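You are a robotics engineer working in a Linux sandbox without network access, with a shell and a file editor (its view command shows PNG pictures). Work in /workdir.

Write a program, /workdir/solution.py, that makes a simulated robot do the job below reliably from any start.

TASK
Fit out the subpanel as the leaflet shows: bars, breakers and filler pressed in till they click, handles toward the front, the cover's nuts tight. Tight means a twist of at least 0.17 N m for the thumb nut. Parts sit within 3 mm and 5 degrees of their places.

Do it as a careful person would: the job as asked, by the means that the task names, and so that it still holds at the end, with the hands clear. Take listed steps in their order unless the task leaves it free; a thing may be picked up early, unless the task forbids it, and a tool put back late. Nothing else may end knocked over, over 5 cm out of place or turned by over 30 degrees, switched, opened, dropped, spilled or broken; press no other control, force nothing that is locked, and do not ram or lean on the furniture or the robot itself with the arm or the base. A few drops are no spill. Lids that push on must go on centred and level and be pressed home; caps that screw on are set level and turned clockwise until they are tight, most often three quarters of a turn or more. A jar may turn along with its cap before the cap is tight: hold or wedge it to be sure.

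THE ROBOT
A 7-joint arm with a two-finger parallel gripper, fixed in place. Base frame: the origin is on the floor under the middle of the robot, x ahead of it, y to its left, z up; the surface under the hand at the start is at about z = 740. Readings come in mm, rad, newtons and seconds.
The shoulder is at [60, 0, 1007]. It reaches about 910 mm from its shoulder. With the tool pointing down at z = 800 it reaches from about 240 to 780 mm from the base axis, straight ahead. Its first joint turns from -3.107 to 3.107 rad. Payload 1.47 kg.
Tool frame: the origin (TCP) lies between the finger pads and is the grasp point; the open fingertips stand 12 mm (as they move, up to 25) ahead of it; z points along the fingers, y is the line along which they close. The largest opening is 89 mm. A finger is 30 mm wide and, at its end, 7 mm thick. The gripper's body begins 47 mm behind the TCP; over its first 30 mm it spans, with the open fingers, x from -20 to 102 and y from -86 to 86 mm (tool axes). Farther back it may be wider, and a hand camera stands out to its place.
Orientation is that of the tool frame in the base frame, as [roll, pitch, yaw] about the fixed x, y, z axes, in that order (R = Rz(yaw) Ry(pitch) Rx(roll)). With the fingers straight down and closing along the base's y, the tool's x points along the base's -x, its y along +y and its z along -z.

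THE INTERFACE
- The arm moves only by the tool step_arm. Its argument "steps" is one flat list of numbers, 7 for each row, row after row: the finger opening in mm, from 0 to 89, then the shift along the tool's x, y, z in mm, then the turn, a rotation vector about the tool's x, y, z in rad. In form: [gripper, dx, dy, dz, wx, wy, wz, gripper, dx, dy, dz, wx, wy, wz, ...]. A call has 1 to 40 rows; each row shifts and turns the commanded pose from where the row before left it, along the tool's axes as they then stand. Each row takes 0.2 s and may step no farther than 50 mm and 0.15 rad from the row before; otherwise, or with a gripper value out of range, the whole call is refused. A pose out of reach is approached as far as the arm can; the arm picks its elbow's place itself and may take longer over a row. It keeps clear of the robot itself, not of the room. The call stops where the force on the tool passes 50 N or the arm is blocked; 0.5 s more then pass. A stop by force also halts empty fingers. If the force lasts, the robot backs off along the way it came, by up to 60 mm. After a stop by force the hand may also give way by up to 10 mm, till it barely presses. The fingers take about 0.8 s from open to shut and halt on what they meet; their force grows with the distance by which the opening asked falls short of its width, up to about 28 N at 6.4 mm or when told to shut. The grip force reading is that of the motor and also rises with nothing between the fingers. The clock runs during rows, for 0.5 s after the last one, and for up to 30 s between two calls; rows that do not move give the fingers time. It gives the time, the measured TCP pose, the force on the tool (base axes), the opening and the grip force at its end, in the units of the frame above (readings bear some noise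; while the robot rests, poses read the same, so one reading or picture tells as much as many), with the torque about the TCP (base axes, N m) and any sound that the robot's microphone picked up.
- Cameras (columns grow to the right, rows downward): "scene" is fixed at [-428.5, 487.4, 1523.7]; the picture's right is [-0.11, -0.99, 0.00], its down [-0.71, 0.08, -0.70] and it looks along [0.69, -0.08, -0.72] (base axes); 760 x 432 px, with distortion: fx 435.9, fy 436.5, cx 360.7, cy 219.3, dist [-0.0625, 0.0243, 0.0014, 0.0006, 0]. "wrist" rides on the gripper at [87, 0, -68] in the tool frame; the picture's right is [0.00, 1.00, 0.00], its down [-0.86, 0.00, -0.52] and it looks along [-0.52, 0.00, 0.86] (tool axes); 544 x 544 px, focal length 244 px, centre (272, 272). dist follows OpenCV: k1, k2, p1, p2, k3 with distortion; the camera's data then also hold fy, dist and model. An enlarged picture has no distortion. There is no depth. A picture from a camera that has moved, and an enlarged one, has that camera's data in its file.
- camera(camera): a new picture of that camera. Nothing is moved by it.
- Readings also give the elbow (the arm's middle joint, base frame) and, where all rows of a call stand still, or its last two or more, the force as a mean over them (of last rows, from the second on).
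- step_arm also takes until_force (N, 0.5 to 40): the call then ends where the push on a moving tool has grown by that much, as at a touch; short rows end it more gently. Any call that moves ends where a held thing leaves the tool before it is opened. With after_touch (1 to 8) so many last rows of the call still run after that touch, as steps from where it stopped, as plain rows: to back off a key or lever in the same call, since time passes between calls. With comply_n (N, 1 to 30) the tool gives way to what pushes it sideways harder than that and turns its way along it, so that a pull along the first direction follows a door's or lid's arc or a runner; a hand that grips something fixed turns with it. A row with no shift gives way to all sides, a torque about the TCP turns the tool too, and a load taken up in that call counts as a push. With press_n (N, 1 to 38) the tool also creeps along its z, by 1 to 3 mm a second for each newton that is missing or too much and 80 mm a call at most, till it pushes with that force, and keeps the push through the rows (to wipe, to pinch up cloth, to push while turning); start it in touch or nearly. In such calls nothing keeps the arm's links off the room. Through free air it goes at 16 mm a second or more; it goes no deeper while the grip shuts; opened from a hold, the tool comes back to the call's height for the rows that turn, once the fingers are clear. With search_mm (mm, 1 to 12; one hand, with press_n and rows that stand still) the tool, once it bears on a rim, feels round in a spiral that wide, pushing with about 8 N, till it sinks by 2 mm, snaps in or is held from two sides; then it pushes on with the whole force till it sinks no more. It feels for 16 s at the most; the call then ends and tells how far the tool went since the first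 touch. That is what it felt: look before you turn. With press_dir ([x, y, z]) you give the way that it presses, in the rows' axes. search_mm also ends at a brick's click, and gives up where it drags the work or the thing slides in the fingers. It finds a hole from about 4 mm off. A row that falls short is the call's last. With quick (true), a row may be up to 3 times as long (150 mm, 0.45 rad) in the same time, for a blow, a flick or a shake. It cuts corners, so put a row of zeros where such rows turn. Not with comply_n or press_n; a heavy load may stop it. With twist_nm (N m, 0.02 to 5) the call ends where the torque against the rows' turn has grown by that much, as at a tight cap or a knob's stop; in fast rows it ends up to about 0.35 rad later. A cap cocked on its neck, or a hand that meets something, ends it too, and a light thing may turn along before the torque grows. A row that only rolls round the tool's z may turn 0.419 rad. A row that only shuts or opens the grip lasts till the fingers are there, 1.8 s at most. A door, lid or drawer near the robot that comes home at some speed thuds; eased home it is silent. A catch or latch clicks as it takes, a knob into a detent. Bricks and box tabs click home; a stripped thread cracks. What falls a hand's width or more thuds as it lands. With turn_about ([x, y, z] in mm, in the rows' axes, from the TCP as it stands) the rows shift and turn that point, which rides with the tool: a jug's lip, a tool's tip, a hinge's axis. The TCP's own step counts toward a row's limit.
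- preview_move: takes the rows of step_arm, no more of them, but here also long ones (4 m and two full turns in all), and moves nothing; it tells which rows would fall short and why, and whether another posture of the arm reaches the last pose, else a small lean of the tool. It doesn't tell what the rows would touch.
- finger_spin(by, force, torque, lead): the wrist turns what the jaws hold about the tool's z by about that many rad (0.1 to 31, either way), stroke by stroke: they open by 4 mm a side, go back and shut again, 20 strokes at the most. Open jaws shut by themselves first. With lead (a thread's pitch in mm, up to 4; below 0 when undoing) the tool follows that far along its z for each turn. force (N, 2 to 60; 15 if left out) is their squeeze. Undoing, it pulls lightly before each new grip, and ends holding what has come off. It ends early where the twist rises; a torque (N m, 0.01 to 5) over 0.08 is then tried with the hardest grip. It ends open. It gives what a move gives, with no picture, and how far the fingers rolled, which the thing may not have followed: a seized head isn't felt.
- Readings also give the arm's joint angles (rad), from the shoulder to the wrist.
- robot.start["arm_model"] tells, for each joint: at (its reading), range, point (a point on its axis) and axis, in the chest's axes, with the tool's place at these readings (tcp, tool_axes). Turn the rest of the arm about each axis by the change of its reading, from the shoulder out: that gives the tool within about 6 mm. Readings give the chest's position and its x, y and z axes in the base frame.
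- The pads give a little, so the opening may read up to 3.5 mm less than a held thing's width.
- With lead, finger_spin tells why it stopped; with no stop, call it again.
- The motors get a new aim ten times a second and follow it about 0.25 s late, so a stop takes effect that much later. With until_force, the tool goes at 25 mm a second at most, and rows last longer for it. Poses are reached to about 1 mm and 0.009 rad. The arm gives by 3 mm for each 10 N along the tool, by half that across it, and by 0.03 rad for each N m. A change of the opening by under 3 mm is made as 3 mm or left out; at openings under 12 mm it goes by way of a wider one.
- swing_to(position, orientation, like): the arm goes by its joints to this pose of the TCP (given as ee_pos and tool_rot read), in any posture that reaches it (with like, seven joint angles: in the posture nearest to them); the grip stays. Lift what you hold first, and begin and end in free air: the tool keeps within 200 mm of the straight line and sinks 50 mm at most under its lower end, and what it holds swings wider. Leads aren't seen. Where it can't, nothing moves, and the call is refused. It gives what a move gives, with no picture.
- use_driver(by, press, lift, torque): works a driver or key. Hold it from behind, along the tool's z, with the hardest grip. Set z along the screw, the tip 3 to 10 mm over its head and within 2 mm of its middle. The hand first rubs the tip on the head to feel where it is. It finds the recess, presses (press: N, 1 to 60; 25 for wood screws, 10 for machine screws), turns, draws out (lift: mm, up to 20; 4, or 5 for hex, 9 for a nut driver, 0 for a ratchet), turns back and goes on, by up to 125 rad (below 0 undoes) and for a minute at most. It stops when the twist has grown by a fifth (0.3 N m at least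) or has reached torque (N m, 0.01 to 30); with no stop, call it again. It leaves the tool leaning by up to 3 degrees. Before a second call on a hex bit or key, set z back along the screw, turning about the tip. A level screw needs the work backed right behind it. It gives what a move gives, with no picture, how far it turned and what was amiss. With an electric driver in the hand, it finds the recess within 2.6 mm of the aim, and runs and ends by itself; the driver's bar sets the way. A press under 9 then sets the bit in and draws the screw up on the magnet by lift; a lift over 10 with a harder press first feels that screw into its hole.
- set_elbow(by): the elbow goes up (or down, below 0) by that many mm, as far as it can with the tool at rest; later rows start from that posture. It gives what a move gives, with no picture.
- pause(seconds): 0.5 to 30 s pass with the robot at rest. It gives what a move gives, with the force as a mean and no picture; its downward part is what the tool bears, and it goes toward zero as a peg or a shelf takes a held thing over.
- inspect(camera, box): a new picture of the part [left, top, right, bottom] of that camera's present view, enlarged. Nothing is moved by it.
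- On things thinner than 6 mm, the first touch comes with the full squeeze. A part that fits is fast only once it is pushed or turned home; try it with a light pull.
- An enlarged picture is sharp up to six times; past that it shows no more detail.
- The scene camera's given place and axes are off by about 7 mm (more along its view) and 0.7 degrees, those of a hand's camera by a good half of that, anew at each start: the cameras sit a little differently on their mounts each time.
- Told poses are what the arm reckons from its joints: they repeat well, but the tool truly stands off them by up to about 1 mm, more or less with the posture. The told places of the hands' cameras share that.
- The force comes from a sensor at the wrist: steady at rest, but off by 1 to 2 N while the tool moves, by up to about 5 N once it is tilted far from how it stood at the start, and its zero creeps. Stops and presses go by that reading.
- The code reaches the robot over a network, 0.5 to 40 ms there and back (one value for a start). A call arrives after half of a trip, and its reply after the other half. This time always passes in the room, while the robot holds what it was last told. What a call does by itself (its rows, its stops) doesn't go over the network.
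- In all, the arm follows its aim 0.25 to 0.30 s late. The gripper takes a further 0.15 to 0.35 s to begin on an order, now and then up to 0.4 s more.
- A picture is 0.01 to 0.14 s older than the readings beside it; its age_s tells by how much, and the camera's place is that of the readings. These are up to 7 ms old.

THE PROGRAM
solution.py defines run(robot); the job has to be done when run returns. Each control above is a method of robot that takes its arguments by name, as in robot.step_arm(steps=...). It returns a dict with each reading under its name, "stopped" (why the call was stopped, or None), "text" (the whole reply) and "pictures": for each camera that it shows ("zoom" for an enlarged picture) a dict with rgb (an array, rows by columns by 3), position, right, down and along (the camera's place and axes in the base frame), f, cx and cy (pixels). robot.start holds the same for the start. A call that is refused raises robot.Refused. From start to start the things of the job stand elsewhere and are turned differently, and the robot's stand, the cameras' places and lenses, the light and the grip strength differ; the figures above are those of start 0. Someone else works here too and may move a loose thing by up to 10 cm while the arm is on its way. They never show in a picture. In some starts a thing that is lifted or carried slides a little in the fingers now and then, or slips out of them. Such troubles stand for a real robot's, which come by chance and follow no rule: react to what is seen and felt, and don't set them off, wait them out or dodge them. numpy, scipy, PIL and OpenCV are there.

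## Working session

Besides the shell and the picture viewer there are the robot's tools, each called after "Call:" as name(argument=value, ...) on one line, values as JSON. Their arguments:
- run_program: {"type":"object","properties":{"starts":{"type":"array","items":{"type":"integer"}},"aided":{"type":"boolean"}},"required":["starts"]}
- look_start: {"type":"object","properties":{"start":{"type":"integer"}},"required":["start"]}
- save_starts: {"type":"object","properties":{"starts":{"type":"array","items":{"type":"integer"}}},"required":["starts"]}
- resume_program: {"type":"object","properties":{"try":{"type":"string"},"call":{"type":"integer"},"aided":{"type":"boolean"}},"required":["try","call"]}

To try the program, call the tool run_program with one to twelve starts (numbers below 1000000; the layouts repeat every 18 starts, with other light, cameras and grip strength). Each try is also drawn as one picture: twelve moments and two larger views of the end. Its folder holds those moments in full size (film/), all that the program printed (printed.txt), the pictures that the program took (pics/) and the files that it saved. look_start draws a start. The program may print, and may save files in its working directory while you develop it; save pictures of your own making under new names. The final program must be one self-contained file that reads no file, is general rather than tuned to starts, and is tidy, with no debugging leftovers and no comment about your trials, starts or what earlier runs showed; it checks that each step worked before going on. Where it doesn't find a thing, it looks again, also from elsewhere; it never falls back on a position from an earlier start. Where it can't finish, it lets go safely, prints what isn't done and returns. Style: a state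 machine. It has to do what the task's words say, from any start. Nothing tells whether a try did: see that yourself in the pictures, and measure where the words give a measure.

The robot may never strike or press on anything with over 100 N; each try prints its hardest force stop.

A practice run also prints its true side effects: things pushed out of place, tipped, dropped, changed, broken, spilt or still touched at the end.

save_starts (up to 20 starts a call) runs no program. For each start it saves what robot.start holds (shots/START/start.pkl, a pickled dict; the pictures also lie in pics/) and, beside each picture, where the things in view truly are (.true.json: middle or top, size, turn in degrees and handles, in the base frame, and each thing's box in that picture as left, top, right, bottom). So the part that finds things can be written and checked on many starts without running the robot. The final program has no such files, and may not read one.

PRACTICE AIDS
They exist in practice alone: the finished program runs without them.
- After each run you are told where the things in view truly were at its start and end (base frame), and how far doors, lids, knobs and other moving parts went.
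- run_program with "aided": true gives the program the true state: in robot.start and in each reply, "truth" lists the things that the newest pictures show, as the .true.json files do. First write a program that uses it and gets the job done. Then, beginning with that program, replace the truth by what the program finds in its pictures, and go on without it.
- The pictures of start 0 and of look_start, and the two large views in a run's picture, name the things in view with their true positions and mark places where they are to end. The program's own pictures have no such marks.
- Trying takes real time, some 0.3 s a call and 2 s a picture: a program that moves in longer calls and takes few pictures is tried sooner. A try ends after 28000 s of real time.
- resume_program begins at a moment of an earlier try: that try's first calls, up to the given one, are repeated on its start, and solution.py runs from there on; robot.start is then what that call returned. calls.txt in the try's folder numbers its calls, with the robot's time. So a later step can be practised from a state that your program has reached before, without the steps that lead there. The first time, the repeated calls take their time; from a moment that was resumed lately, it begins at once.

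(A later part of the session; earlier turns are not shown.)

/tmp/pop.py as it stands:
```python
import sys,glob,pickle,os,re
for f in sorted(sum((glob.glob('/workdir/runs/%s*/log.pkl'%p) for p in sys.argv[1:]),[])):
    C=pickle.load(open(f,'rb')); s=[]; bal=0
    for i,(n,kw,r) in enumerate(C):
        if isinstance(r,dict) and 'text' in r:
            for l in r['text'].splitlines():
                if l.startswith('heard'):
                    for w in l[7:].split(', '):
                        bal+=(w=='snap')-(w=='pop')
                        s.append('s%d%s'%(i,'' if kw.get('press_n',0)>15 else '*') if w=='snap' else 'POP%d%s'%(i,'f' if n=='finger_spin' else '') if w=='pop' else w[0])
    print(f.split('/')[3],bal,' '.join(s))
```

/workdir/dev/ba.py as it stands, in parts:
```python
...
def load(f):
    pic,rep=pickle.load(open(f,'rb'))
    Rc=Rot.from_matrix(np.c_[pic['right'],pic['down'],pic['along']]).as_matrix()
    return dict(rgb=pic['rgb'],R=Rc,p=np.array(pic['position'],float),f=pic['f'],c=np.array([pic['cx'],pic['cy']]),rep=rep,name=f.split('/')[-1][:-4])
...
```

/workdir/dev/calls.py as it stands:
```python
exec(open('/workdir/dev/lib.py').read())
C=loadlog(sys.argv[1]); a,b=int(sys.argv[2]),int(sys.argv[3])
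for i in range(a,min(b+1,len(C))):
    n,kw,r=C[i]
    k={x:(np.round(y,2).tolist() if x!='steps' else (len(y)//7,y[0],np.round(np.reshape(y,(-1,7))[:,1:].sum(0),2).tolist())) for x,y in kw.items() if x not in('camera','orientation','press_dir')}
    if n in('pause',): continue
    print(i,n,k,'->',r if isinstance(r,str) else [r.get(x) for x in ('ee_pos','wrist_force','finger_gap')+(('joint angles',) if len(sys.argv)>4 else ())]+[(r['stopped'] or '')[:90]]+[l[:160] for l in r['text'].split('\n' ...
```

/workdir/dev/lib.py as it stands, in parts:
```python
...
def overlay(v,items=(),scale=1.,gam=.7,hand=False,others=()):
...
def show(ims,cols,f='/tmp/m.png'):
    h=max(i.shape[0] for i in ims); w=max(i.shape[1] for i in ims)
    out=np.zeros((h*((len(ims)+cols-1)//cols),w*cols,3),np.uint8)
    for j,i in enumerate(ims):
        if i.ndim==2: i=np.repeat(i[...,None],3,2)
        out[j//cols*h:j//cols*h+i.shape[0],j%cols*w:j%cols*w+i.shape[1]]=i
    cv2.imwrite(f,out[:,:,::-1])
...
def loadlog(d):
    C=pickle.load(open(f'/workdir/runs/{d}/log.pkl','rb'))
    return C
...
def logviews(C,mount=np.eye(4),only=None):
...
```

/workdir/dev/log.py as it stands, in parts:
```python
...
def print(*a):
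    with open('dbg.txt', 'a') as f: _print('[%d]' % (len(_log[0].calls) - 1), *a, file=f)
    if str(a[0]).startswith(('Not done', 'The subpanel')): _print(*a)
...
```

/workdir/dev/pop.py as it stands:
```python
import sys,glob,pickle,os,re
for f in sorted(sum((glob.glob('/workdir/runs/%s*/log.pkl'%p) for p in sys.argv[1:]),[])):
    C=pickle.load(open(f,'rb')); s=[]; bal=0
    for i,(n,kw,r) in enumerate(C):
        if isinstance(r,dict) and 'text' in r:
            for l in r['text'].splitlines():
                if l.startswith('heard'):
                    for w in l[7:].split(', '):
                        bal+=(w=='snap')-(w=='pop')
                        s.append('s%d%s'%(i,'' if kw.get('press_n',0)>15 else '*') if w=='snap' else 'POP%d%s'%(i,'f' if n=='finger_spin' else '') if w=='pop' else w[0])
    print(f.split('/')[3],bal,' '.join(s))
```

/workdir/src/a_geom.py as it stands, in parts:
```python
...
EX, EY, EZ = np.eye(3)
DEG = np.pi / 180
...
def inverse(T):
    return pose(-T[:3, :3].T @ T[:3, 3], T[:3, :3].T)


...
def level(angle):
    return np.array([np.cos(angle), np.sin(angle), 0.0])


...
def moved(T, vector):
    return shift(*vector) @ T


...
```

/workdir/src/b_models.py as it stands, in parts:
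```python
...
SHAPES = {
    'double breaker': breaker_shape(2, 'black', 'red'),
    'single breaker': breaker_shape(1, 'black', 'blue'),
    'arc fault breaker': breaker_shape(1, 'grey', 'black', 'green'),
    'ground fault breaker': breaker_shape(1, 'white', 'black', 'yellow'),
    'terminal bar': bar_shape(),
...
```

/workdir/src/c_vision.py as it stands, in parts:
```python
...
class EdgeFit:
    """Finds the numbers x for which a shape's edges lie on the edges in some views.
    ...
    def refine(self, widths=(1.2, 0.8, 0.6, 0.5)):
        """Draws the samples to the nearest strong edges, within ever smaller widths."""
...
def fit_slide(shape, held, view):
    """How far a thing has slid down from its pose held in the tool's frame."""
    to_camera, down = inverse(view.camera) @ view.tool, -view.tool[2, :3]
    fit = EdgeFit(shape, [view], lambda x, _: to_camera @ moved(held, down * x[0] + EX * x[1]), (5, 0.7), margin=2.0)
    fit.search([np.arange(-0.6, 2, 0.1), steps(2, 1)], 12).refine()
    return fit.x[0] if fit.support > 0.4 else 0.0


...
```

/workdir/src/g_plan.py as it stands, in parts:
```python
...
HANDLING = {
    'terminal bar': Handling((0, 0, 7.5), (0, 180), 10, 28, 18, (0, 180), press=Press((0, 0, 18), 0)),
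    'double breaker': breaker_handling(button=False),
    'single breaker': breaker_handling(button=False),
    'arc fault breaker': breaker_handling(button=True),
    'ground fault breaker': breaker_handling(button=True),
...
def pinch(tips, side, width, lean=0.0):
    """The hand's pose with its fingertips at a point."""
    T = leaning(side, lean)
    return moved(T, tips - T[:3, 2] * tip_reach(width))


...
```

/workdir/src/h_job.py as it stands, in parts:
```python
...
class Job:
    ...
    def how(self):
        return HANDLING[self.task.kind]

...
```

Call:
run_program(starts=[24,31,34,35,36,37,38,39])

```text
start 24: the program ran to its end; ended at 1710 s after 1164 calls; force stops 0; side effects: none; picture: runs/029_start24/film.png
truly, at the start (base frame, mm): panel cover middle [251.0, 598.0, 769.0], turned -135.0 degrees; terminal bar middle [313.0, 332.0, 749.0], turned -34.0 degrees; terminal bar middle [453.0, 199.0, 745.0], turned 13.0 degrees; double breaker middle [825.0, 217.0, 765.0], turned 120.0 degrees; arc fault breaker middle [607.0, 223.0, 774.0], turned -24.0 degrees; single breaker middle [772.0, 269.0, 774.0], turned -54.0 degrees; ground fault breaker middle [746.0, 146.0, 774.0], turned -24.0 degrees; single breaker middle [707.0, 183.0, 774.0], turned -48.0 degrees; arc fault breaker middle [699.0, 341.0, 774.0], turned -59.0 degrees; filler plate middle [688.0, 89.0, 750.0], turned 30.0 degrees; thumb nut middle [505.0, 151.0, 747.0], turned -30.0 degrees; thumb nut middle [591.0, 133.0, 747.0], turned -71.0 degrees
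truly, at the end (base frame, mm): panel cover middle [481.0, 409.0, 821.0], turned -45.0 degrees; double breaker middle [445.0, 482.0, 796.0], turned -45.0 degrees; arc fault breaker middle [544.0, 384.0, 796.0], turned -45.0 degrees; single breaker middle [526.0, 402.0, 796.0], turned -45.0 degrees; ground fault breaker middle [508.0, 420.0, 796.0], turned -45.0 degrees; single breaker middle [490.0, 437.0, 796.0], turned -45.0 degrees; arc fault breaker middle [472.0, 455.0, 796.0], turned -45.0 degrees; filler plate middle [563.0, 364.0, 817.0], turned 135.0 degrees; thumb nut middle [387.0, 490.0, 819.0], turned -17.0 degrees; thumb nut middle [561.0, 316.0, 819.0], turned -46.0 degrees; subpanel leaflet middle [539.0, 732.0, 873.0], turned -55.0 degrees
The subpanel is fitted out.
cpu 67 calls 1165 pics 189

start 31: the program ran to its end; ended at 1812 s after 1188 calls; force stops 0; side effects: none; picture: runs/029_start31/film.png
truly, at the start (base frame, mm): panel cover middle [251.0, 598.0, 769.0], turned -135.0 degrees; terminal bar middle [365.0, 311.0, 749.0], turned -26.0 degrees; terminal bar middle [423.0, 212.0, 745.0], turned 102.0 degrees; double breaker middle [848.0, 198.0, 774.0], turned -57.0 degrees; arc fault breaker middle [581.0, 236.0, 752.0], turned -69.0 degrees; single breaker middle [747.0, 289.0, 774.0], turned -35.0 degrees; ground fault breaker middle [698.0, 143.0, 774.0], turned -53.0 degrees; single breaker middle [604.0, 146.0, 774.0], turned -43.0 degrees; arc fault breaker middle [679.0, 339.0, 774.0], turned -45.0 degrees; filler plate middle [733.0, 62.0, 750.0], turned 28.0 degrees; thumb nut middle [660.0, 199.0, 747.0], turned -67.0 degrees; thumb nut middle [555.0, 62.0, 747.0], turned 128.0 degrees
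truly, at the end (base frame, mm): panel cover middle [481.0, 411.0, 821.0], turned -45.0 degrees; double breaker middle [445.0, 482.0, 796.0], turned -45.0 degrees; arc fault breaker middle [544.0, 384.0, 796.0], turned -45.0 degrees; single breaker middle [526.0, 402.0, 796.0], turned -45.0 degrees; ground fault breaker middle [508.0, 420.0, 796.0], turned -45.0 degrees; single breaker middle [490.0, 437.0, 796.0], turned -45.0 degrees; arc fault breaker middle [472.0, 455.0, 796.0], turned -45.0 degrees; filler plate middle [563.0, 366.0, 817.0], turned 135.0 degrees; thumb nut middle [561.0, 316.0, 819.0], turned -65.0 degrees; thumb nut middle [387.0, 490.0, 819.0], turned 117.0 degrees; subpanel leaflet middle [568.0, 730.0, 873.0], turned -33.0 degrees
The subpanel is fitted out.
cpu 84 calls 1189 pics 193

start 34: the program ran to its end; ended at 1283 s after 873 calls; force stops 0; side effects: none; picture: runs/029_start34/film.png
truly, at the start (base frame, mm): panel cover middle [216.0, 562.0, 769.0], turned -135.0 degrees; terminal bar middle [244.0, 347.0, 749.0], turned -62.0 degrees; terminal bar middle [367.0, 259.0, 749.0], turned -45.0 degrees; double breaker middle [754.0, 181.0, 765.0], turned -48.0 degrees; arc fault breaker middle [564.0, 180.0, 774.0], turned -71.0 degrees; single breaker middle [686.0, 223.0, 774.0], turned -45.0 degrees; ground fault breaker middle [723.0, 78.0, 774.0], turned -52.0 degrees; single breaker middle [607.0, 120.0, 774.0], turned -42.0 degrees; arc fault breaker middle [675.0, 279.0, 774.0], turned -40.0 degrees; filler plate middle [586.0, 10.0, 750.0], turned -133.0 degrees; thumb nut middle [481.0, 111.0, 747.0], turned -31.0 degrees; thumb nut middle [523.0, 93.0, 747.0], turned -42.0 degrees
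truly, at the end (base frame, mm): panel cover middle [446.0, 375.0, 821.0], turned -45.0 degrees; double breaker middle [410.0, 447.0, 796.0], turned -45.0 degrees; arc fault breaker middle [437.0, 420.0, 796.0], turned -45.0 degrees; single breaker middle [491.0, 366.0, 796.0], turned -45.0 degrees; ground fault breaker middle [473.0, 384.0, 796.0], turned -45.0 degrees; single breaker middle [455.0, 402.0, 796.0], turned -45.0 degrees; arc fault breaker middle [509.0, 348.0, 796.0], turned -45.0 degrees; filler plate middle [528.0, 330.0, 817.0], turned -45.0 degrees; thumb nut middle [351.0, 455.0, 819.0], turned 12.0 degrees; thumb nut middle [525.0, 281.0, 819.0], turned -33.0 degrees; subpanel leaflet middle [556.0, 690.0, 873.0], turned -57.0 degrees
The subpanel is fitted out.
cpu 33 calls 874 pics 139

start 35: the program ran to its end; ended at 1299 s after 860 calls; force stops 0; side effects: none; picture: runs/029_start35/film.png
truly, at the start (base frame, mm): panel cover middle [123.0, 716.0, 769.0], turned 12.0 degrees; terminal bar middle [190.0, 474.0, 749.0], turned -11.0 degrees; terminal bar middle [285.0, 336.0, 745.0], turned 134.0 degrees; double breaker middle [707.0, 316.0, 774.0], turned -22.0 degrees; arc fault breaker middle [463.0, 321.0, 774.0], turned -40.0 degrees; single breaker middle [654.0, 372.0, 774.0], turned -40.0 degrees; ground fault breaker middle [565.0, 208.0, 774.0], turned -45.0 degrees; single breaker middle [558.0, 344.0, 774.0], turned -44.0 degrees; arc fault breaker middle [594.0, 450.0, 774.0], turned -13.0 degrees; filler plate middle [633.0, 177.0, 750.0], turned -3.0 degrees; thumb nut middle [480.0, 248.0, 747.0], turned -120.0 degrees; thumb nut middle [402.0, 213.0, 747.0], turned -63.0 degrees
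truly, at the end (base frame, mm): panel cover middle [375.0, 515.0, 821.0], turned -45.0 degrees; double breaker middle [339.0, 588.0, 796.0], turned -45.0 degrees; arc fault breaker middle [366.0, 562.0, 796.0], turned -45.0 degrees; single breaker middle [420.0, 508.0, 796.0], turned -45.0 degrees; ground fault breaker middle [402.0, 526.0, 796.0], turned -45.0 degrees; single breaker middle [384.0, 544.0, 796.0], turned -45.0 degrees; arc fault breaker middle [438.0, 490.0, 796.0], turned -45.0 degrees; filler plate middle [457.0, 470.0, 817.0], turned -45.0 degrees; thumb nut middle [455.0, 422.0, 819.0], turned -120.0 degrees; thumb nut middle [281.0, 596.0, 819.0], turned -25.0 degrees; subpanel leaflet middle [500.0, 808.0, 873.0], turned -56.0 degrees
The subpanel is fitted out.
cpu 37 calls 861 pics 129

start 36: the program ran to its end; ended at 1376 s after 928 calls; force stops 0; side effects: none; picture: runs/029_start36/film.png
truly, at the start (base frame, mm): panel cover middle [74.0, 633.0, 769.0], turned -135.0 degrees; terminal bar middle [148.0, 359.0, 745.0], turned -155.0 degrees; terminal bar middle [234.0, 305.0, 745.0], turned -97.0 degrees; double breaker middle [624.0, 235.0, 765.0], turned 19.0 degrees; arc fault breaker middle [368.0, 241.0, 774.0], turned -63.0 degrees; single breaker middle [558.0, 291.0, 774.0], turned -34.0 degrees; ground fault breaker middle [522.0, 158.0, 774.0], turned -51.0 degrees; single breaker middle [429.0, 201.0, 774.0], turned -23.0 degrees; arc fault breaker middle [523.0, 390.0, 774.0], turned -58.0 degrees; filler plate middle [547.0, 104.0, 750.0], turned 153.0 degrees; thumb nut middle [292.0, 180.0, 747.0], turned 8.0 degrees; thumb nut middle [409.0, 114.0, 747.0], turned -67.0 degrees
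truly, at the end (base frame, mm): panel cover middle [304.0, 445.0, 821.0], turned -45.0 degrees; double breaker middle [269.0, 518.0, 796.0], turned -45.0 degrees; arc fault breaker middle [296.0, 491.0, 796.0], turned -45.0 degrees; single breaker middle [349.0, 437.0, 796.0], turned -45.0 degrees; ground fault breaker middle [331.0, 455.0, 796.0], turned -45.0 degrees; single breaker middle [313.0, 473.0, 796.0], turned -45.0 degrees; arc fault breaker middle [367.0, 419.0, 796.0], turned -45.0 degrees; filler plate middle [386.0, 400.0, 817.0], turned 135.0 degrees; thumb nut middle [210.0, 525.0, 819.0], turned 52.0 degrees; thumb nut middle [384.0, 351.0, 819.0], turned -68.0 degrees; subpanel leaflet middle [370.0, 777.0, 873.0], turned -44.0 degrees
The subpanel is fitted out.
cpu 39 calls 929 pics 140

start 37: the program ran to its end; ended at 1434 s after 968 calls; force stops 0; side effects: none; picture: runs/029_start37/film.png
truly, at the start (base frame, mm): panel cover middle [450.0, 295.0, 769.0], turned -180.0 degrees; terminal bar middle [297.0, 58.0, 745.0], turned 139.0 degrees; terminal bar middle [301.0, -91.0, 745.0], turned -19.0 degrees; double breaker middle [578.0, -372.0, 774.0], turned -68.0 degrees; arc fault breaker middle [392.0, -185.0, 774.0], turned -93.0 degrees; single breaker middle [462.0, -240.0, 774.0], turned -93.0 degrees; ground fault breaker middle [308.0, -377.0, 752.0], turned -45.0 degrees; single breaker middle [448.0, -318.0, 774.0], turned -90.0 degrees; arc fault breaker middle [581.0, -220.0, 752.0], turned -121.0 degrees; filler plate middle [474.0, -452.0, 750.0], turned -29.0 degrees; thumb nut middle [279.0, -208.0, 747.0], turned -79.0 degrees; thumb nut middle [288.0, -149.0, 747.0], turned -155.0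 degrees; subpanel leaflet middle [737.0, 148.0, 873.0], turned -97.0 degrees
truly, at the end (base frame, mm): panel cover middle [481.0, 1.0, 821.0], turned -90.0 degrees; double breaker middle [506.0, 77.0, 796.0], turned -90.0 degrees; arc fault breaker middle [506.0, 38.0, 796.0], turned -89.0 degrees; single breaker middle [506.0, 13.0, 796.0], turned -90.0 degrees; ground fault breaker middle [506.0, -13.0, 796.0], turned -90.0 degrees; single breaker middle [506.0, -38.0, 796.0], turned -89.0 degrees; arc fault breaker middle [506.0, -63.0, 796.0], turned -90.0 degrees; filler plate middle [507.0, -89.0, 817.0], turned 90.0 degrees; thumb nut middle [470.0, -123.0, 819.0], turned -93.0 degrees; thumb nut middle [470.0, 123.0, 819.0], turned -92.0 degrees; subpanel leaflet middle [737.0, 148.0, 873.0], turned -97.0 degrees
The subpanel is fitted out.
cpu 37 calls 969 pics 141

start 38: the program ran to its end; ended at 2012 s after 1351 calls; force stops 0; side effects: none; picture: runs/029_start38/film.png
truly, at the start (base frame, mm): panel cover middle [110.0, 598.0, 769.0], turned -135.0 degrees; terminal bar middle [134.0, 394.0, 745.0], turned 135.0 degrees; terminal bar middle [315.0, 200.0, 745.0], turned 33.0 degrees; double breaker middle [653.0, 177.0, 774.0], turned -25.0 degrees; arc fault breaker middle [430.0, 191.0, 774.0], turned -46.0 degrees; single breaker middle [570.0, 233.0, 752.0], turned 9.0 degrees; ground fault breaker middle [585.0, 88.0, 774.0], turned -54.0 degrees; single breaker middle [506.0, 166.0, 774.0], turned -45.0 degrees; arc fault breaker middle [545.0, 359.0, 774.0], turned -10.0 degrees; filler plate middle [501.0, 67.0, 750.0], turned -132.0 degrees; thumb nut middle [267.0, 250.0, 747.0], turned -26.0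 degrees; thumb nut middle [382.0, 73.0, 747.0], turned -33.0 degrees
truly, at the end (base frame, mm): panel cover middle [339.0, 411.0, 821.0], turned -45.0 degrees; double breaker middle [304.0, 483.0, 796.0], turned -45.0 degrees; arc fault breaker middle [403.0, 384.0, 796.0], turned -45.0 degrees; single breaker middle [385.0, 402.0, 796.0], turned -45.0 degrees; ground fault breaker middle [367.0, 420.0, 796.0], turned -45.0 degrees; single breaker middle [349.0, 437.0, 796.0], turned -45.0 degrees; arc fault breaker middle [331.0, 455.0, 796.0], turned -45.0 degrees; filler plate middle [421.0, 366.0, 817.0], turned -45.0 degrees; thumb nut middle [245.0, 490.0, 819.0], turned 139.0 degrees; thumb nut middle [419.0, 316.0, 819.0], turned -8.0 degrees; subpanel leaflet middle [433.0, 710.0, 873.0], turned -48.0 degrees
The subpanel is fitted out.
cpu 108 calls 1352 pics 233

start 39: the program ran to its end; ended at 1453 s after 951 calls; force stops 0; side effects: none; picture: runs/029_start39/film.png
truly, at the start (base frame, mm): panel cover middle [180.0, 527.0, 769.0], turned -135.0 degrees; terminal bar middle [241.0, 273.0, 745.0], turned -98.0 degrees; terminal bar middle [320.0, 207.0, 745.0], turned -84.0 degrees; double breaker middle [756.0, 148.0, 774.0], turned -48.0 degrees; arc fault breaker middle [490.0, 150.0, 774.0], turned -56.0 degrees; single breaker middle [680.0, 192.0, 752.0], turned 147.0 degrees; ground fault breaker middle [641.0, 15.0, 752.0], turned -147.0 degrees; single breaker middle [562.0, 83.0, 774.0], turned -48.0 degrees; arc fault breaker middle [586.0, 223.0, 774.0], turned -53.0 degrees; filler plate middle [518.0, -27.0, 750.0], turned -178.0 degrees; thumb nut middle [405.0, 55.0, 747.0], turned -59.0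 degrees; thumb nut middle [542.0, 127.0, 747.0], turned -50.0 degrees
truly, at the end (base frame, mm): panel cover middle [410.0, 339.0, 821.0], turned -45.0 degrees; double breaker middle [375.0, 412.0, 796.0], turned -45.0 degrees; arc fault breaker middle [402.0, 385.0, 796.0], turned -45.0 degrees; single breaker middle [455.0, 331.0, 796.0], turned -45.0 degrees; ground fault breaker middle [437.0, 349.0, 796.0], turned -45.0 degrees; single breaker middle [420.0, 367.0, 796.0], turned -45.0 degrees; arc fault breaker middle [473.0, 313.0, 796.0], turned -44.0 degrees; filler plate middle [492.0, 294.0, 817.0], turned -45.0 degrees; thumb nut middle [316.0, 419.0, 819.0], turned -40.0 degrees; thumb nut middle [490.0, 245.0, 819.0], turned -165.0 degrees; subpanel leaflet middle [522.0, 635.0, 873.0], turned -40.0 degrees
The subpanel is fitted out.
cpu 39 calls 952 pics 139
```

```bash
cd /workdir; python dev/pop.py 029; for s in 24 31 34 35 36 37 38 39; do echo == $s; grep -E 'Setback|search|again|reseat|loose|seek' runs/029_start$s/dbg.txt | sed 's/np.float64//g; s/array//g' | cut -c1-150; done; grep -h 'stroke True' runs/02[89]*/dbg.txt | cut -c1-110
```

```text
029_start24 9 s100 s172 s291 s463 s545 s603 s679 s772 t s1147
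029_start31 9 s135 s318 s396 s475 s585 s638 s689 s803 s1171
029_start34 9 s108 s182 s274 s321 s370 s419 s461 s570 s856
029_start35 9 s104 s203 s273 s328 s378 s436 s485 s549 s843
029_start36 9 s156 s253 s347 s401 s451 s508 s560 s624 s911
029_start37 9 s178 s282 s334 s384 s469 s530 s605 s660 s951
029_start38 9 s178 s377 s425 s749 s827 s879 s926 s1014 s1334
029_start39 9 s131 s226 s301 s356 s406 s462 s550 s637 s934
== 24
[288]   again [ 0.04 -0.02  6.9 ] [-0.8  0.9 -2.5]
[289]   search [-0.24 -0.81  1.2 ] [-0.7  0.3 -1.4] 2 0 it sank and bears again, or is held from two sides; 
[326] Setback in lift: the thing slipped out of the fingers
[377] Setback in carry: the thing slipped out of the fingers
[462]   again [0.01 0.25 0.51] [-0.8 -0.3 -0.6]
[601]   again [0.43 0.63 7.29] [-0.9 -0.6 -1.8]
[602]   search [ 0.85 -0.    0.8 ] [-0.4  0.4 -1.1] 5 0 it sank and bears again, or is held from two sides; 
[678]   again [ 0.01  0.19 -0.08] [-2.5 -1.6  3.8]
[808] Setback in carry: the thing slipped out of the fingers
[866]   again [ 2.17 -0.8   2.01] [ 0.2  0.4 -2.5]
[998] Setback in take: the fingers did not close on the thing as they should
== 31
[233] Setback in carry: the thing slipped out of the fingers
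[393]   again [-0.06  0.09  6.78] [ 0.2 -0.2 -2.7]
[394]   search [ 0.31 -0.88  0.69] [ 0.3 -0.4 -1.6] 2 0 it sank and bears again, or is held from two sides; 
[636]   again [1.99 0.18 6.45] [-0.1 -0.8 -1.4]
[637]   search [ 1.41 -0.22 -0.02] [0.3 0.1 0.5] 5 0 it sank and bears again, or is held from two sides; 
[734] Setback in set_down: the single breaker met something as it was set down
[839] Setback in carry: the thing slipped out of the fingers
[929] Setback in lift: the thing slipped out of the fingers
== 34
[271]   again [ 0.13 -0.13  6.06] [-0.3  0.1 -1.7]
[272]   search [ 0.76 -0.65  0.16] [ 0.5  0.1 -0.9] 2 0 it sank and bears again, or is held from two sides; 
[369]   again [ 0.03 -0.35  0.84] [-0.4 -0.8  1.2]
[494] Setback in lift: the thing slipped out of the fingers
== 35
[484]   again [ 0.02 -0.26  0.58] [-0.4 -0.3 -0.4]
== 36
[321]   seek ['double breaker'] [((0.67), ([679., 123., 773.]), ([0.01, 0.  , 1.  ])), ((0.67), ([679., 123., 773.]), ([0.01, 0.  , 1.  ]))]
[400]   again [-0.33  0.02  0.49] [-0.3  0.1  0.4]
== 37
[382]   again [ 0.76 -0.01  4.91] [-0.7  0.3 -1.5]
[383]   search [ 0.38  0.03 -0.3 ] [-1.2  0.5  0.6] 3 0 it sank and bears again, or is held from two sides; 
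[468]   again [ 0.44 -0.15  0.75] [-1.3 -0.3  0.1]
[528]   again [0.34 0.21 6.7 ] [-0.8  0.6  0. ]
[529]   search [-0.35 -0.44  0.75] [-0.8  0.5  0.5] 5 0 it sank and bears again, or is held from two sides; 
[847]   again [0.16 0.78 5.58] [ 1.7  2.  -0.3]
== 38
[16] Setback in find_box: the box is not in sight
[213] Setback in take: the hand met something at the terminal bar
[258] Setback in take: the fingers did not close on the thing as they should
[483]   again [ 2.   -0.13  7.78] [-0.3 -1.2  0.1]
[484]   search [ 1.7  -1.07  7.26] [-0.4 -0.9  0.7] 3 0 it sank and bears again, or is held from two sides; 
[484] Setback in lower: the arc fault breaker in slot 3 does not go in
[513] Setback in carry: the thing slipped out of the fingers
[567] Setback in lower: the thing slipped out of the fingers
[610]   seek ['arc fault breaker'] [((0.47), ([381., 432., 785.]), ([-1.  ,  0.09,  0.01])), ((0.47), ([381., 432., 785.]), ([-1.  ,  0.09,  0.01]))]
[648] Setback in carry: the thing slipped out of the fingers
[691]   seek ['arc fault breaker'] [((0.55), ([336., 444., 805.]), ([ 0.52, -0.13,  0.84])), ((0.55), ([336., 444., 805.]), ([ 0.52, -0.13,  0.84]))]
[925]   again [-0.37 -0.07  0.79] [-0.7 -1.2 -0.1]
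[1048] Setback in lift: the thing slipped out of the fingers
== 39
[767]   stroke True [ 0.07 -0.09 35.12] [-1.  -0.8  2.4] -0.18 23.9 -1.747 stopped in row 12: the torque grew 
[853]   stroke True [ 0.17  0.41 34.82] [-0.4  0.6  0.3] 0.0 23.9 -1.855 stopped in row 8: the torque grew by 
[691]   stroke True [-0.56  0.41 34.09] [-0.4 -1.8  0.8] -0.16 24.1 -1.557 stopped in row 12: the torque grew 
[784]   stroke True [ 0.47  0.54 34.09] [-0.1 -0.4  0.4] -0.12 24.5 -1.744 stopped in row 8: the torque grew b
[750]   stroke True [-0.79 -0.22 34.57] [-0.5  0.1  1. ] -0.14 24.4 -1.756 stopped in row 9: the torque grew b
[849]   stroke True [ 0.27 -0.07 34.87] [-0.8  1.1  0.5] -0.06 24.0 -1.806 stopped in row 9: the torque grew b
[900]   stroke True [-0.19  0.06 34.92] [-0.1  2.1  0.4] -0.23 24.0 -1.766 stopped in row 12: the torque grew 
[1038]   stroke True [-0.    0.26 34.72] [0.  2.1 0.4] -0.15 24.0 -2.014 stopped in row 6: the torque grew by 
[770]   stroke True [-0.31 -0.19 34.52] [-1.1 -0.4 -0.1] -0.14 24.8 -1.714 stopped in row 8: the torque grew b
[879]   stroke True [-0.63  0.12 34.62] [ 0.1  2.5 -0.3] -0.07 24.1 -1.503 stopped in row 15: the torque grew 
[725]   stroke True [-0.28 -0.66 34.66] [ 0.  -1.9  0.8] -0.15 24.0 -1.583 stopped in row 13: the torque grew 
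[825]   stroke True [ 0.75  0.07 34.76] [0.5 1.3 0.4] -0.15 24.3 -2.012 stopped in row 3: the torque grew by t
[968]   stroke True [-0.47 -0.28 34.27] [-1.2 -1.5 -0.4] -0.02 24.9 -1.716 stopped in row 9: the torque grew b
[1099]   stroke True [-0.02  0.53 33.77] [-1.1 -0.2 -0.9] -0.1 24.0 -1.855 stopped in row 5: the torque grew b
[1037]   stroke True [-0.01 -1.11 33.93] [ 0.2 -2.3  0.5] -0.18 23.9 -1.662 stopped in row 10: the torque grew
[1129]   stroke True [ 0.11  0.25 35.03] [1.3 0.6 0.1] -0.19 23.9 -1.562 stopped in row 14: the torque grew by
[708]   stroke True [-0.49  0.19 34.37] [-0.2 -1.   0.4] -0.05 24.8 -1.838 stopped in row 7: the torque grew b
[812]   stroke True [ 0.11 -0.28 34.57] [0.6 0.4 0.6] -0.01 24.0 -1.639 stopped in row 13: the torque grew by 
[693]   stroke True [-0.63  0.16 33.76] [ 0.   1.1 -0.2] -0.16 23.9 -1.569 stopped in row 12: the torque grew 
[804]   stroke True [-0.44  0.54 33.96] [0.6 2.1 0. ] -0.09 24.7 -1.752 stopped in row 8: the torque grew by t
[761]   stroke True [-0.45 -0.28 34.4 ] [ 0.3  1.3 -0.8] -0.19 24.0 -1.824 stopped in row 8: the torque grew b
[868]   stroke True [ 0.51  0.7  35.2 ] [-0.1  0.3 -0.5] -0.19 24.0 -1.82 stopped in row 11: the torque grew b
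[803]   stroke True [-0.78 -1.02 34.2 ] [-0.3 -0.5 -0.6] -0.16 24.4 -1.979 stopped in row 7: the torque grew b
[911]   stroke True [ 0.12  0.2  34.9 ] [-0.7  0.3 -0.3] -0.15 24.8 -1.909 stopped in row 8: the torque grew b
[1202]   stroke True [ 0.27  1.03 34.63] [-0.3 -2.5  0.2] -0.12 24.4 -1.84 stopped in row 8: the torque grew b
[1291]   stroke True [-0.13  1.17 34.33] [0.5 0.4 0.3] -0.11 23.9 -1.93 stopped in row 7: the torque grew by t
[785]   stroke True [ 0.33 -0.14 34.8 ] [-0.9  0.2  0. ] -0.18 24.9 -1.934 stopped in row 6: the torque grew b
[890]   stroke True [ 0.3  -0.16 34.6 ] [-1.4  0.2  1.9] -0.17 24.9 -1.847 stopped in row 7: the torque grew b
```

```bash
cd /workdir; awk -F'[][]' '$2>=195 && $2<=262 || $2>=455 && $2<=490' runs/029_start38/dbg.txt | cut -c1-190; echo; awk -F'[][]' '$2>=612 && $2<=637 || $2>=706 && $2<=770' runs/029_start31/dbg.txt | cut -c1-190; python dev/calls.py 029_start38 205 214 | cut -c1-220; python dev/calls.py 029_start31 729 735 | cut -c1-220
```

```text
[195]   check [0.17 0.07 0.5 ] 0.75 709
[195] Done: left terminal bar
[202] study terminal bar [0. 1. 0.] [ 0.41  0.19 -0.64] 0.46 [0.46, 0.11]
[202] plan terminal bar (array([501., -97.,   5.]), array([0., 1., 0.])) from [-109.89 -155.72    4.44] lean [0, 0] 80 89 False
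[205]   hover [-0.19  0.21 -0.01] 0.53 173 [ 1.39 -0.1  -0.05  2.49 -0.01  0.75 -2.58]
[213] Setback in take: the hand met something at the terminal bar
[243] survey 9 2 11 of 11 []
[250] study terminal bar [0. 1. 0.] [ 0.18  0.19 -0.77] 0.45 [0.62, 0.05]
[250] plan terminal bar (array([ 496., -105.,    5.]), array([0., 1., 0.])) from [-110.02 -156.43    4.49] lean [-10, -10] 80 89 False
[253]   hover [ 0.13  0.43 -0.04] 0.51 218 [ 1.3  -0.19  0.07  2.63 -0.16  0.56  0.7 ]
[258] Setback in take: the fingers did not close on the thing as they should
[461]   take [ 0.34  0.43 -0.53] [ 1.59  2.   -3.08] 42.0 [ 0.  -0.2  0. ] [ 0.52  0.1  -0.05  2.43  0.01  0.62  1.26]
[462]   carry 96 2 [ 0.6  0.4  0.  -0.4 -0.   0.1  0.5]
[466]   slide -3.4
[471]   line [ 1.01  0.16 63.99] [ 0.14  0.14 -0.2 ] [ 0.35  0.21 -0.3 ]
[476]   line [ 1.79  0.02 39.88] [ 2.97  0.14 -0.2 ] [ 0.57  0.14 -0.1 ]
[481]   line [ 1.86  0.31 18.19] [ 0.14 -0.   -0.1 ] [ 0.14 -0.   -0.3 ]
[482]   bears [2.   0.03 7.88] [-0.3 -1.   0.4] 3
[483]   again [ 2.   -0.13  7.78] [-0.3 -1.2  0.1]
[484]   search [ 1.7  -1.07  7.26] [-0.4 -0.9  0.7] 3 0 it sank and bears again, or is held from two sides; 
[484] Setback in lower: the arc fault breaker in slot 3 does not go in
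[486]   carry 96 2 [-0.5 -0.3 -0.   0.4 -0.  -0.1 -0.5]
[490]   set down 7.19931312929134 [ 0.  -0.7 -0.3] [ 0.45  0.08  0.02  2.43 -0.01  0.64  1.28]

[612]   hover [-0.37  0.58 -0.12] 0.62 225 [ 0.26  0.37 -0.01  1.72  0.    1.06  1.  ]
[617]   take [ 0.35 -0.14  0.51] [-3.59 -2.01 -3.89] 42.0 [ 0.3 -0.4 -0.5] [ 0.26  0.5  -0.01  1.83  0.01  0.81  1.  ]
[618]   carry 106 2 [ 0.5  0.2 -0.  -0.3 -0.   0.1  0.6]
[622]   slide 4.8
[627]   line [-0.34  0.68 63.35] [0.14 0.   0.3 ] [0.21 0.07 0.1 ]
[632]   line [ 1.95  0.72 41.04] [ 1.27  0.15 -0.3 ] [0.35 0.07 0.1 ]
[634]   line [ 1.92  0.97 17.55] [ 0.42 -0.14  0.2 ] [0.28 0.28 0.3 ]
[635]   bears [2.06 0.55 7.25] [ 0.3 -0.2 -1.5] 5
[636]   again [1.99 0.18 6.45] [-0.1 -0.8 -1.4]
[637]   search [ 1.41 -0.22 -0.02] [0.3 0.1 0.5] 5 0 it sank and bears again, or is held from two sides; 
[706]   check [-0.27 -0.3  -0.84] 0.64 808
[706] Done: ground fault breaker in slot 5
[713] study single breaker [0. 0. 1.] [-0.74  0.47 -0.31] 0.74 [0.88, 0.47, 0.22, 0.57, 0.22, 0.31]
[713] plan single breaker (array([ 235., -105.,    0.]), array([0., 0., 1.])) from [273.98 103.75  32.88] lean [-10, -10] 25 39 False
[716]   hover [-0.03  0.19 -0.11] 0.8 164 [ 0.36  1.08  0.01  0.68  0.1   1.24 -0.62]
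[725]   take [-0.12 -0.21 -0.31] [-8.08 -1.48 -2.91] 24.9 [ 0.3  0.1 -0.1] [ 0.36  1.16  0.02  0.83  0.1   1.01 -0.64]
[726]   carry 28 2 [-0.1 -0.8  0.   1.3  0.1 -0.6  0. ]
[730]   set down 12.563473876787043 [0.4 0.1 0.1] [ 0.29  0.41  0.01  2.12  0.17  0.46 -0.63]
[734] Setback in set_down: the single breaker met something as it was set down
[764] survey 9 2 5 of 5 []
205 inspect {'box': [202, 176, 349, 323]} -> [None, None, None, '']
206 step_arm {'steps': (1, 89.0, [0.0, 0.0, 0.0, 0.0, 0.0, 0.0])} -> [[150.7, 378.3, 858.2], [-0.2, -0.5, 0.3], 88.8, '']
207 step_arm {'steps': (12, 89.0, [-0.31, -0.11, 88.31, -0.0, 0.0, -0.01]), 'until_force': 6} -> [[151.7, 377.8, 769.1], [-0.2, -0.1, 0.0], 88.8, '']
208 step_arm {'steps': (1, 89.0, [-0.02, 0.88, -0.79, 0.0, 0.0, -0.0])} -> [[150.5, 378.9, 770.1], [0.2, -0.3, -0.1], 88.8, '']
209 step_arm {'steps': (1, 89.0, [-0.07, -0.75, 0.21, 0.0, 0.0, 0.0])} -> [[150.5, 378.9, 770.1], [0.1, -0.5, -0.3], 88.8, '']
210 step_arm {'steps': (1, 89.0, [-0.07, -0.75, 0.21, 0.0, 0.0, 0.0])} -> [[151.9, 377.8, 770.0], [0.1, -0.6, 0.2], 88.8, '']
211 step_arm {'steps': (1, 89.0, [0.12, 1.02, 0.11, 0.0, 0.0, 0.0])} -> [[150.6, 378.7, 769.0], [0.0, -0.3, 0.0], 88.8, '']
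212 step_arm {'steps': (1, 89.0, [-0.13, -0.53, -0.89, 0.0, 0.0, 0.0])} -> [[151.7, 378.9, 770.4], [-0.2, -0.5, 0.0], 88.8, '']
213 step_arm {'steps': (5, 89.0, [0.7, 0.1, 12.51, 0.0, -0.01, -0.0]), 'until_force': 6} -> [[150.9, 378.8, 762.0], [1.0, -0.1, 1.7], 88.8, 'stopped in row 5: the force on the tool changed by as much as was asked; the co
214 step_arm {'steps': (2, 89.0, [0.0, 0.0, 0.0, 0.0, 0.0, 0.0])} -> [[151.3, 378.3, 762.1], [0.8, 0.0, 2.3], 88.8, '']
729 step_arm {'steps': (2, 0.0, [-2.67, 0.52, 15.53, -0.0, 0.0, -0.0]), 'until_force': 5} -> [[571.9, 167.1, 788.2], [0.4, 0.4, -0.2], 24.9, '']
730 step_arm {'steps': (14, 0.0, [-3.92, -0.74, 20.09, 0.0, -0.01, 0.0]), 'until_force': 2.5} -> [[571.9, 167.0, 788.3], [0.4, 0.1, 0.1], 24.9, 'stopped in row 2: the force on the tool changed by as much as was asked; th
731 step_arm {'steps': (1, 38.7, [0.0, 0.0, 0.0, 0.0, 0.0, 0.0])} -> [[571.8, 167.0, 788.2], [0.6, 0.1, -0.2], 39.1, '']
732 step_arm {'steps': (3, 38.7, [0.0, 0.0, 0.0, 0.0, 0.0, 0.0])} -> [[571.9, 167.0, 788.2], [0.5, 0.2, -0.4], 39.1, '']
733 step_arm {'steps': (3, 38.7, [1.81, 0.0, -9.83, 0.0, 0.0, 0.0])} -> [[571.8, 166.9, 798.6], [0.3, 0.4, -0.5], 39.1, '']
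734 step_arm {'steps': (3, 38.7, [16.29, 0.0, -88.51, 0.0, 0.0, 0.0])} -> [[571.4, 167.4, 888.5], [0.5, 0.2, -0.1], 39.1, '']
735 step_arm {'steps': (2, 38.7, [0.0, 0.0, 0.0, 0.0, 0.0, 0.0])} -> [[571.6, 167.7, 888.6], [0.4, 0.4, -0.4], 39.1, '']
```

```bash
cd /workdir; cat dev/lib.py | head -60; python - <<'E'
exec(open('/workdir/dev/lib.py').read())
C=loadlog('029_start38')
for i,(n,kw,r) in enumerate(C[:24]):
    print(i,n,r.get('ee_pos') if isinstance(r,dict) else r, list(r['pictures']) if isinstance(r,dict) else '')
E
```

```text
import glob,pickle,sys,os,json,time
for _f in sorted(glob.glob('/workdir/src/[a-y]_*.py')): exec(compile(open(_f).read(),_f,'exec'))
np.set_printoptions(suppress=True,precision=3,linewidth=170)
CAM=pose((87.04,0,-67.47),np.c_[EY,(-.8559,0,-.5171),(-.5171,0,.8559)])
def loadv(f,mount=np.eye(4),gap=None):
    pic,rep=pickle.load(open(f,'rb'))[:2]
    told=pose(pic['position'],Rotation.from_matrix(np.c_[pic['right'],pic['down'],pic['along']]).as_matrix())
    v=View(pic,told@inverse(CAM),gap or rep.get('finger_gap',88),mount); v.name=os.path.basename(f)[:-4]; v.rep=rep
    return v
def overlay(v,items=(),scale=1.,gam=.7,hand=False,others=()):
    im=(255*(v.rgb/255.)**gam).astype(np.uint8)
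    if hand:
        m=v.hand_mask(0.01).astype(np.uint8); im[cv2.morphologyEx(m,cv2.MORPH_GRADIENT,np.ones((2,2)))>0]=(0,255,255)
    im=cv2.resize(im,None,fx=scale,fy=scale,interpolation=cv2.INTER_CUBIC)
    for shape,T in items:
        f=EdgeFit(shape,[v],None,[1],others,margin=1); w=f.visible(v,inverse(v.camera)@T)[0]
        for u in (v.project(apply(T,shape.points[w>0]))+.5)*scale-.5: cv2.circle(im,(int(u[0]*8),int(u[1]*8)),5,(255,0,255),-1,cv2.LINE_AA,3)
    return im
def show(ims,cols,f='/tmp/m.png'):
    h=max(i.shape[0] for i in ims); w=max(i.shape[1] for i in ims)
    out=np.zeros((h*((len(ims)+cols-1)//cols),w*cols,3),np.uint8)
    for j,i in enumerate(ims):
        if i.ndim==2: i=np.repeat(i[...,None],3,2)
        out[j//cols*h:j//cols*h+i.shape[0],j%cols*w:j%cols*w+i.shape[1]]=i
    cv2.imwrite(f,out[:,:,::-1])
def xyt(T): return np.r_[T[:3,3],heading(T[:3,0])/DEG]
def loadlog(d):
    C=pickle.load(open(f'/workdir/runs/{d}/log.pkl','rb'))
    return C
def unpack(rep):
    if isinstance(rep,str): return rep
    rep=dict(rep); rep['pictures']={k:dict(p,rgb=cv2.imdecode(p['rgb'],cv2.IMREAD_COLOR)) for k,p in rep['pictures'].items()}
    return rep
def logviews(C,mount=np.eye(4),only=None):
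    out=[]
    for i,(n,kw,rep) in enumerate(C):
        if isinstance(rep,str): continue
        if 'ee_pos' in rep: last=rep
        if n in('camera','inspect') and (only is None or i in only):
            r=unpack(rep); tool=pose(last['ee_pos'],Rotation.from_euler('xyz',last['tool_rot']).as_matrix())
            v=View(list(r['pictures'].values())[0],tool,last['finger_gap'],mount); v.n=i; v.kind=n; v.truth=r.get('truth'); out.append(v)
    return out
def survey(d):
    """panel, mount, survey views, truth"""
    f=f'/workdir/runs/{d}/cal.pkl'; C=loadlog(d); V=logviews(C); B=[v for v in V if v.kind=='inspect']
    if not os.path.exists(f):
        T=spot_box([v for v in V if v.n<B[0].n][-1])[0]; T=fit_resting(BOX,T,B[:1],reach=14,lift=10)[0]
        pickle.dump(calibrate(T,B)[:2],open(f,'wb'))
    P,M=pickle.load(open(f,'rb'))
    for v in V: v.camera=v.tool@CAMERA@M
    s=int(d.split('start')[1])%18
    truth=json.load(open(f'/workdir/shots/{s}/pics/000_scene.true.json'))['things']
    return P,M,[v for v in V if v.n>B[-1].n],truth
def loadplan(d,n):
    s=pickle.load(open(f'/workdir/runs/{d}/plan{n}.pkl','rb')); room=Room(Kinematics(loadlog(d)[0][2]))
    room.floor=s['floor']; room.fixed=[(BOX,s['panel'])]+[(SHAPES[k],T) for k,T in s['fixed']]; room.boards=[(board_shape(w),T) for w,T in s['boards']]
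    room.stand=[(STAND,T) for T in s['stand']]; room.loose=[Thing(*x) for x in s['loose']]
    pl=Planner(room,s["panel"],np.random.default_rng(0)); pl.clearings=s['clearings']
    return pl,room.loose[s['thing']],TASKS[s['task']]
def lean_of(T): return round(np.degrees(np.arcsin(-T[2,0])))
0 start [463.2, 5.1, 1024.2] ['scene', 'wrist']
1 step_arm [463.2, 5.1, 1024.2] []
2 swing_to [502.2, 2.7, 1147.2] []
3 pause [502.1, 2.5, 1147.5] []
4 camera None ['wrist']
5 swing_to [396.0, 286.3, 1147.2] []
6 pause [396.0, 286.3, 1147.2] []
7 camera None ['wrist']
8 swing_to [400.0, -282.2, 1146.9] []
9 pause [400.1, -282.1, 1147.1] []
10 camera None ['wrist']
11 swing_to [132.3, 436.6, 1147.5] []
12 pause [132.8, 436.5, 1147.3] []
13 camera None ['wrist']
14 swing_to [138.2, -434.3, 1147.5] []
15 pause [138.5, -434.1, 1147.5] []
16 camera None ['wrist']
17 step_arm [137.3, -435.1, 1147.3] []
18 step_arm [137.4, -435.0, 1147.4] []
19 swing_to [425.5, -248.6, 1147.1] []
20 pause [425.5, -248.5, 1147.2] []
21 camera None ['wrist']
22 swing_to [499.7, 45.8, 1147.8] []
23 pause [499.6, 45.4, 1147.7] []
```

```bash
cd /workdir; cat > /tmp/sl.py <<'E'
exec(open('/workdir/dev/lib.py').read())
def case(run,n,kind,aside,side):
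    C=loadlog(run); ref=pickle.load(open(sorted(glob.glob(f'/workdir/runs/{run}/ref*.pkl'))[0],'rb'))
    v=logviews(C,ref[1],only=[n])[0]; how=HANDLING[kind]
    ims=[]
    best=None
    for side in (0,180):
        held=inverse(pinch(how.tips+EX*aside,level(side*DEG),how.width))
        T=v.tool@held
        if T[:3,0]@ref[0][:3,0]>0: best=held
    held=best; shape=SHAPES[kind]
    to_camera,down=inverse(v.camera)@v.tool,-v.tool[2,:3]
    for s in range(-4,11):
        fit=EdgeFit(shape,[v],lambda x,_: to_camera@moved(held,down*(s+x[0])+EX*x[1]),(0.3,0.7),margin=2.0).refine((0.8,0.6,0.5))
        print(s,fit.x.round(1),round(fit.support,2),end=' | ')
    print(fit_slide(shape,held,v))
    return [overlay(v,[(shape,v.tool@moved(held,down*s))],gam=.6) for s in (0,7)]
show(case('029_start38',466,'arc fault breaker',4.5,0)+case('029_start31',622,'single breaker',4.5,0),2)
E
python /tmp/sl.py; python dev/calls.py 029_start38 461 484 | cut -c1-200
```

```text
-4 [ 0.1 -1.3] 0.48 | -3 [-0.3 -2.4] 0.59 | -2 [ 0.2 -2.1] 0.48 | -1 [0.2 1.6] 0.42 | 0 [-0.2  1.2] 0.4 | 1 [0.2 0.4] 0.4 | 2 [ 0.3 -0.3] 0.44 | 3 [ 0.5 -0.9] 0.49 | 4 [ 0.6 -1.4] 0.53 | 5 [ 0.3 -1.8] 0.57 | 6 [ 1.3 -0.9] 0.54 | 7 [ 0.8 -1.3] 0.59 | 8 [ 0.2 -1.6] 0.61 | 9 [-0.5 -1.9] 0.6 | 10 [-0.9 -1.9] 0.54 | 8.232504490192781
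-4 [-0.3 -1.7] 0.49 | -3 [-0.  -1.9] 0.39 | -2 [0.6 0.9] 0.42 | -1 [0.3 0.3] 0.45 | 0 [ 0.1 -0.2] 0.46 | 1 [ 0.4 -0.7] 0.51 | 2 [ 0.2 -1.1] 0.55 | 3 [ 1.3 -0.6] 0.54 | 4 [ 0.8 -1. ] 0.6 | 5 [ 0.2 -1.3] 0.62 | 6 [-0.3 -1.6] 0.64 | 7 [-0.9 -1.8] 0.63 | 8 [-1.5 -2.1] 0.57 | 9 [ 0.1 -1.2] 0.33 | 10 [ 0.1 -1.2] 0.3 | 5.394381047530944
461 step_arm {'steps': (1, 0.0, [0.0, 0.0, 0.0, 0.0, 0.0, 0.0])} -> [[432.7, 189.3, 810.7], [0.0, -0.2, 0.0], 42.0, '']
462 step_arm {'steps': (4, 0.0, [-0.04, 0.04, -22.0, 0.0, 0.0, 0.0]), 'until_force': 15} -> [[432.8, 188.6, 832.9], [-0.4, -0.4, -2.0], 42.0, '']
463 step_arm {'steps': (2, 0.0, [-0.15, -0.04, -74.73, 0.0, 0.0, 0.0])} -> [[432.9, 189.4, 907.8], [0.0, -0.3, -1.8], 42.0, '']
464 swing_to {'position': [333.8, 453.43, 907.61], 'like': [1.03, 0.26, 0.0, 1.9, 0.0, 0.99, 1.81]} -> [[332.5, 454.4, 906.9], [-0.5, -0.6, -1.6], 42.0, '']
466 inspect {'box': [143, 194, 423, 474]} -> [None, None, None, '']
467 step_arm {'steps': (2, 0.0, [0.21, 0.48, 9.99, -0.0, -0.0, 0.0]), 'until_force': 5} -> [[334.0, 453.1, 897.8], [0.0, -0.5, -1.5], 42.0, '']
468 step_arm {'steps': (1, 0.0, [-0.38, -0.05, 0.0, 0.0, 0.0, 0.0])} -> [[334.1, 453.2, 897.4], [-0.4, -0.5, -1.5], 42.0, '']
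469 step_arm {'steps': (1, 0.0, [-0.38, 0.09, 0.0, 0.0, 0.0, 0.0])} -> [[333.1, 453.8, 897.2], [0.7, -1.2, -0.8], 42.0, '']
470 step_arm {'steps': (1, 0.0, [0.61, -0.19, 0.0, 0.0, 0.0, 0.0])} -> [[333.1, 453.8, 897.7], [-0.2, -0.6, -1.5], 42.0, '']
471 step_arm {'steps': (1, 0.0, [0.76, -0.2, -0.0, 0.0, 0.0, 0.0])} -> [[334.6, 452.8, 897.6], [0.2, -0.6, -1.6], 42.0, '']
472 step_arm {'steps': (4, 0.0, [-0.96, 0.13, 23.99, -0.0, -0.0, 0.0]), 'until_force': 5} -> [[334.7, 452.6, 873.6], [2.0, -2.5, -1.5], 42.0, '']
473 step_arm {'steps': (1, 0.0, [1.04, -0.05, 0.01, 0.0, 0.0, 0.0])} -> [[334.8, 452.3, 873.6], [1.2, -1.2, -2.0], 42.0, '']
474 step_arm {'steps': (1, 0.0, [0.52, -0.17, 0.0, 0.0, 0.0, 0.0])} -> [[334.8, 452.3, 873.9], [0.6, -1.5, -2.2], 42.0, '']
475 step_arm {'steps': (1, 0.0, [0.45, 0.05, 0.0, 0.0, 0.0, 0.0])} -> [[335.0, 452.3, 873.7], [0.7, -0.9, -1.5], 42.0, '']
476 step_arm {'steps': (1, 0.0, [0.32, -0.12, 0.0, 0.0, 0.0, 0.0])} -> [[334.9, 452.2, 873.5], [0.3, -0.8, -1.4], 42.0, '']
477 step_arm {'steps': (3, 0.0, [0.16, -0.09, 21.89, -0.0, -0.0, 0.0]), 'until_force': 5} -> [[335.4, 452.4, 851.6], [-0.1, -0.6, -1.4], 42.0, '']
478 step_arm {'steps': (1, 0.0, [-0.07, 0.43, -0.0, 0.0, 0.0, 0.0])} -> [[335.4, 452.4, 851.9], [0.0, -0.8, -1.6], 42.0, '']
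479 step_arm {'steps': (1, 0.0, [-0.07, 0.43, -0.0, 0.0, 0.0, 0.0])} -> [[335.4, 452.4, 851.9], [-0.3, -0.6, -1.8], 42.0, '']
480 step_arm {'steps': (1, 0.0, [-0.07, 0.43, -0.0, 0.0, 0.0, 0.0])} -> [[334.3, 451.1, 852.2], [-0.1, -0.5, -1.5], 42.0, '']
481 step_arm {'steps': (1, 0.0, [-0.21, -1.27, 0.0, 0.0, 0.0, 0.0])} -> [[335.3, 452.3, 851.8], [-0.1, -0.6, -1.6], 42.0, '']
482 step_arm {'steps': (12, 0.0, [-0.03, 0.25, 22.19, -0.0, -0.0, -0.0]), 'until_force': 4.0} -> [[335.1, 452.1, 841.5], [-0.3, -1.0, 0.4], 42.0, 'stopped in row 9: the force on the tool changed by as
483 step_arm {'steps': (6, 0.0, [0.0, 0.01, 11.88, 0.0, 0.0, 0.0]), 'until_force': 7} -> [[335.1, 452.1, 841.4], [-0.3, -1.2, 0.1], 42.0, 'stopped in row 4: the force on the tool changed by as much as
484 step_arm {'steps': (2, 0.0, [0.0, 0.0, 0.0, 0.0, 0.0, 0.0]), 'press_n': 10, 'search_mm': 4} -> [[334.6, 450.4, 840.8], [-0.4, -0.9, 0.7], 42.0, 'stopped in row 2: it sank and bears again, or is he
```

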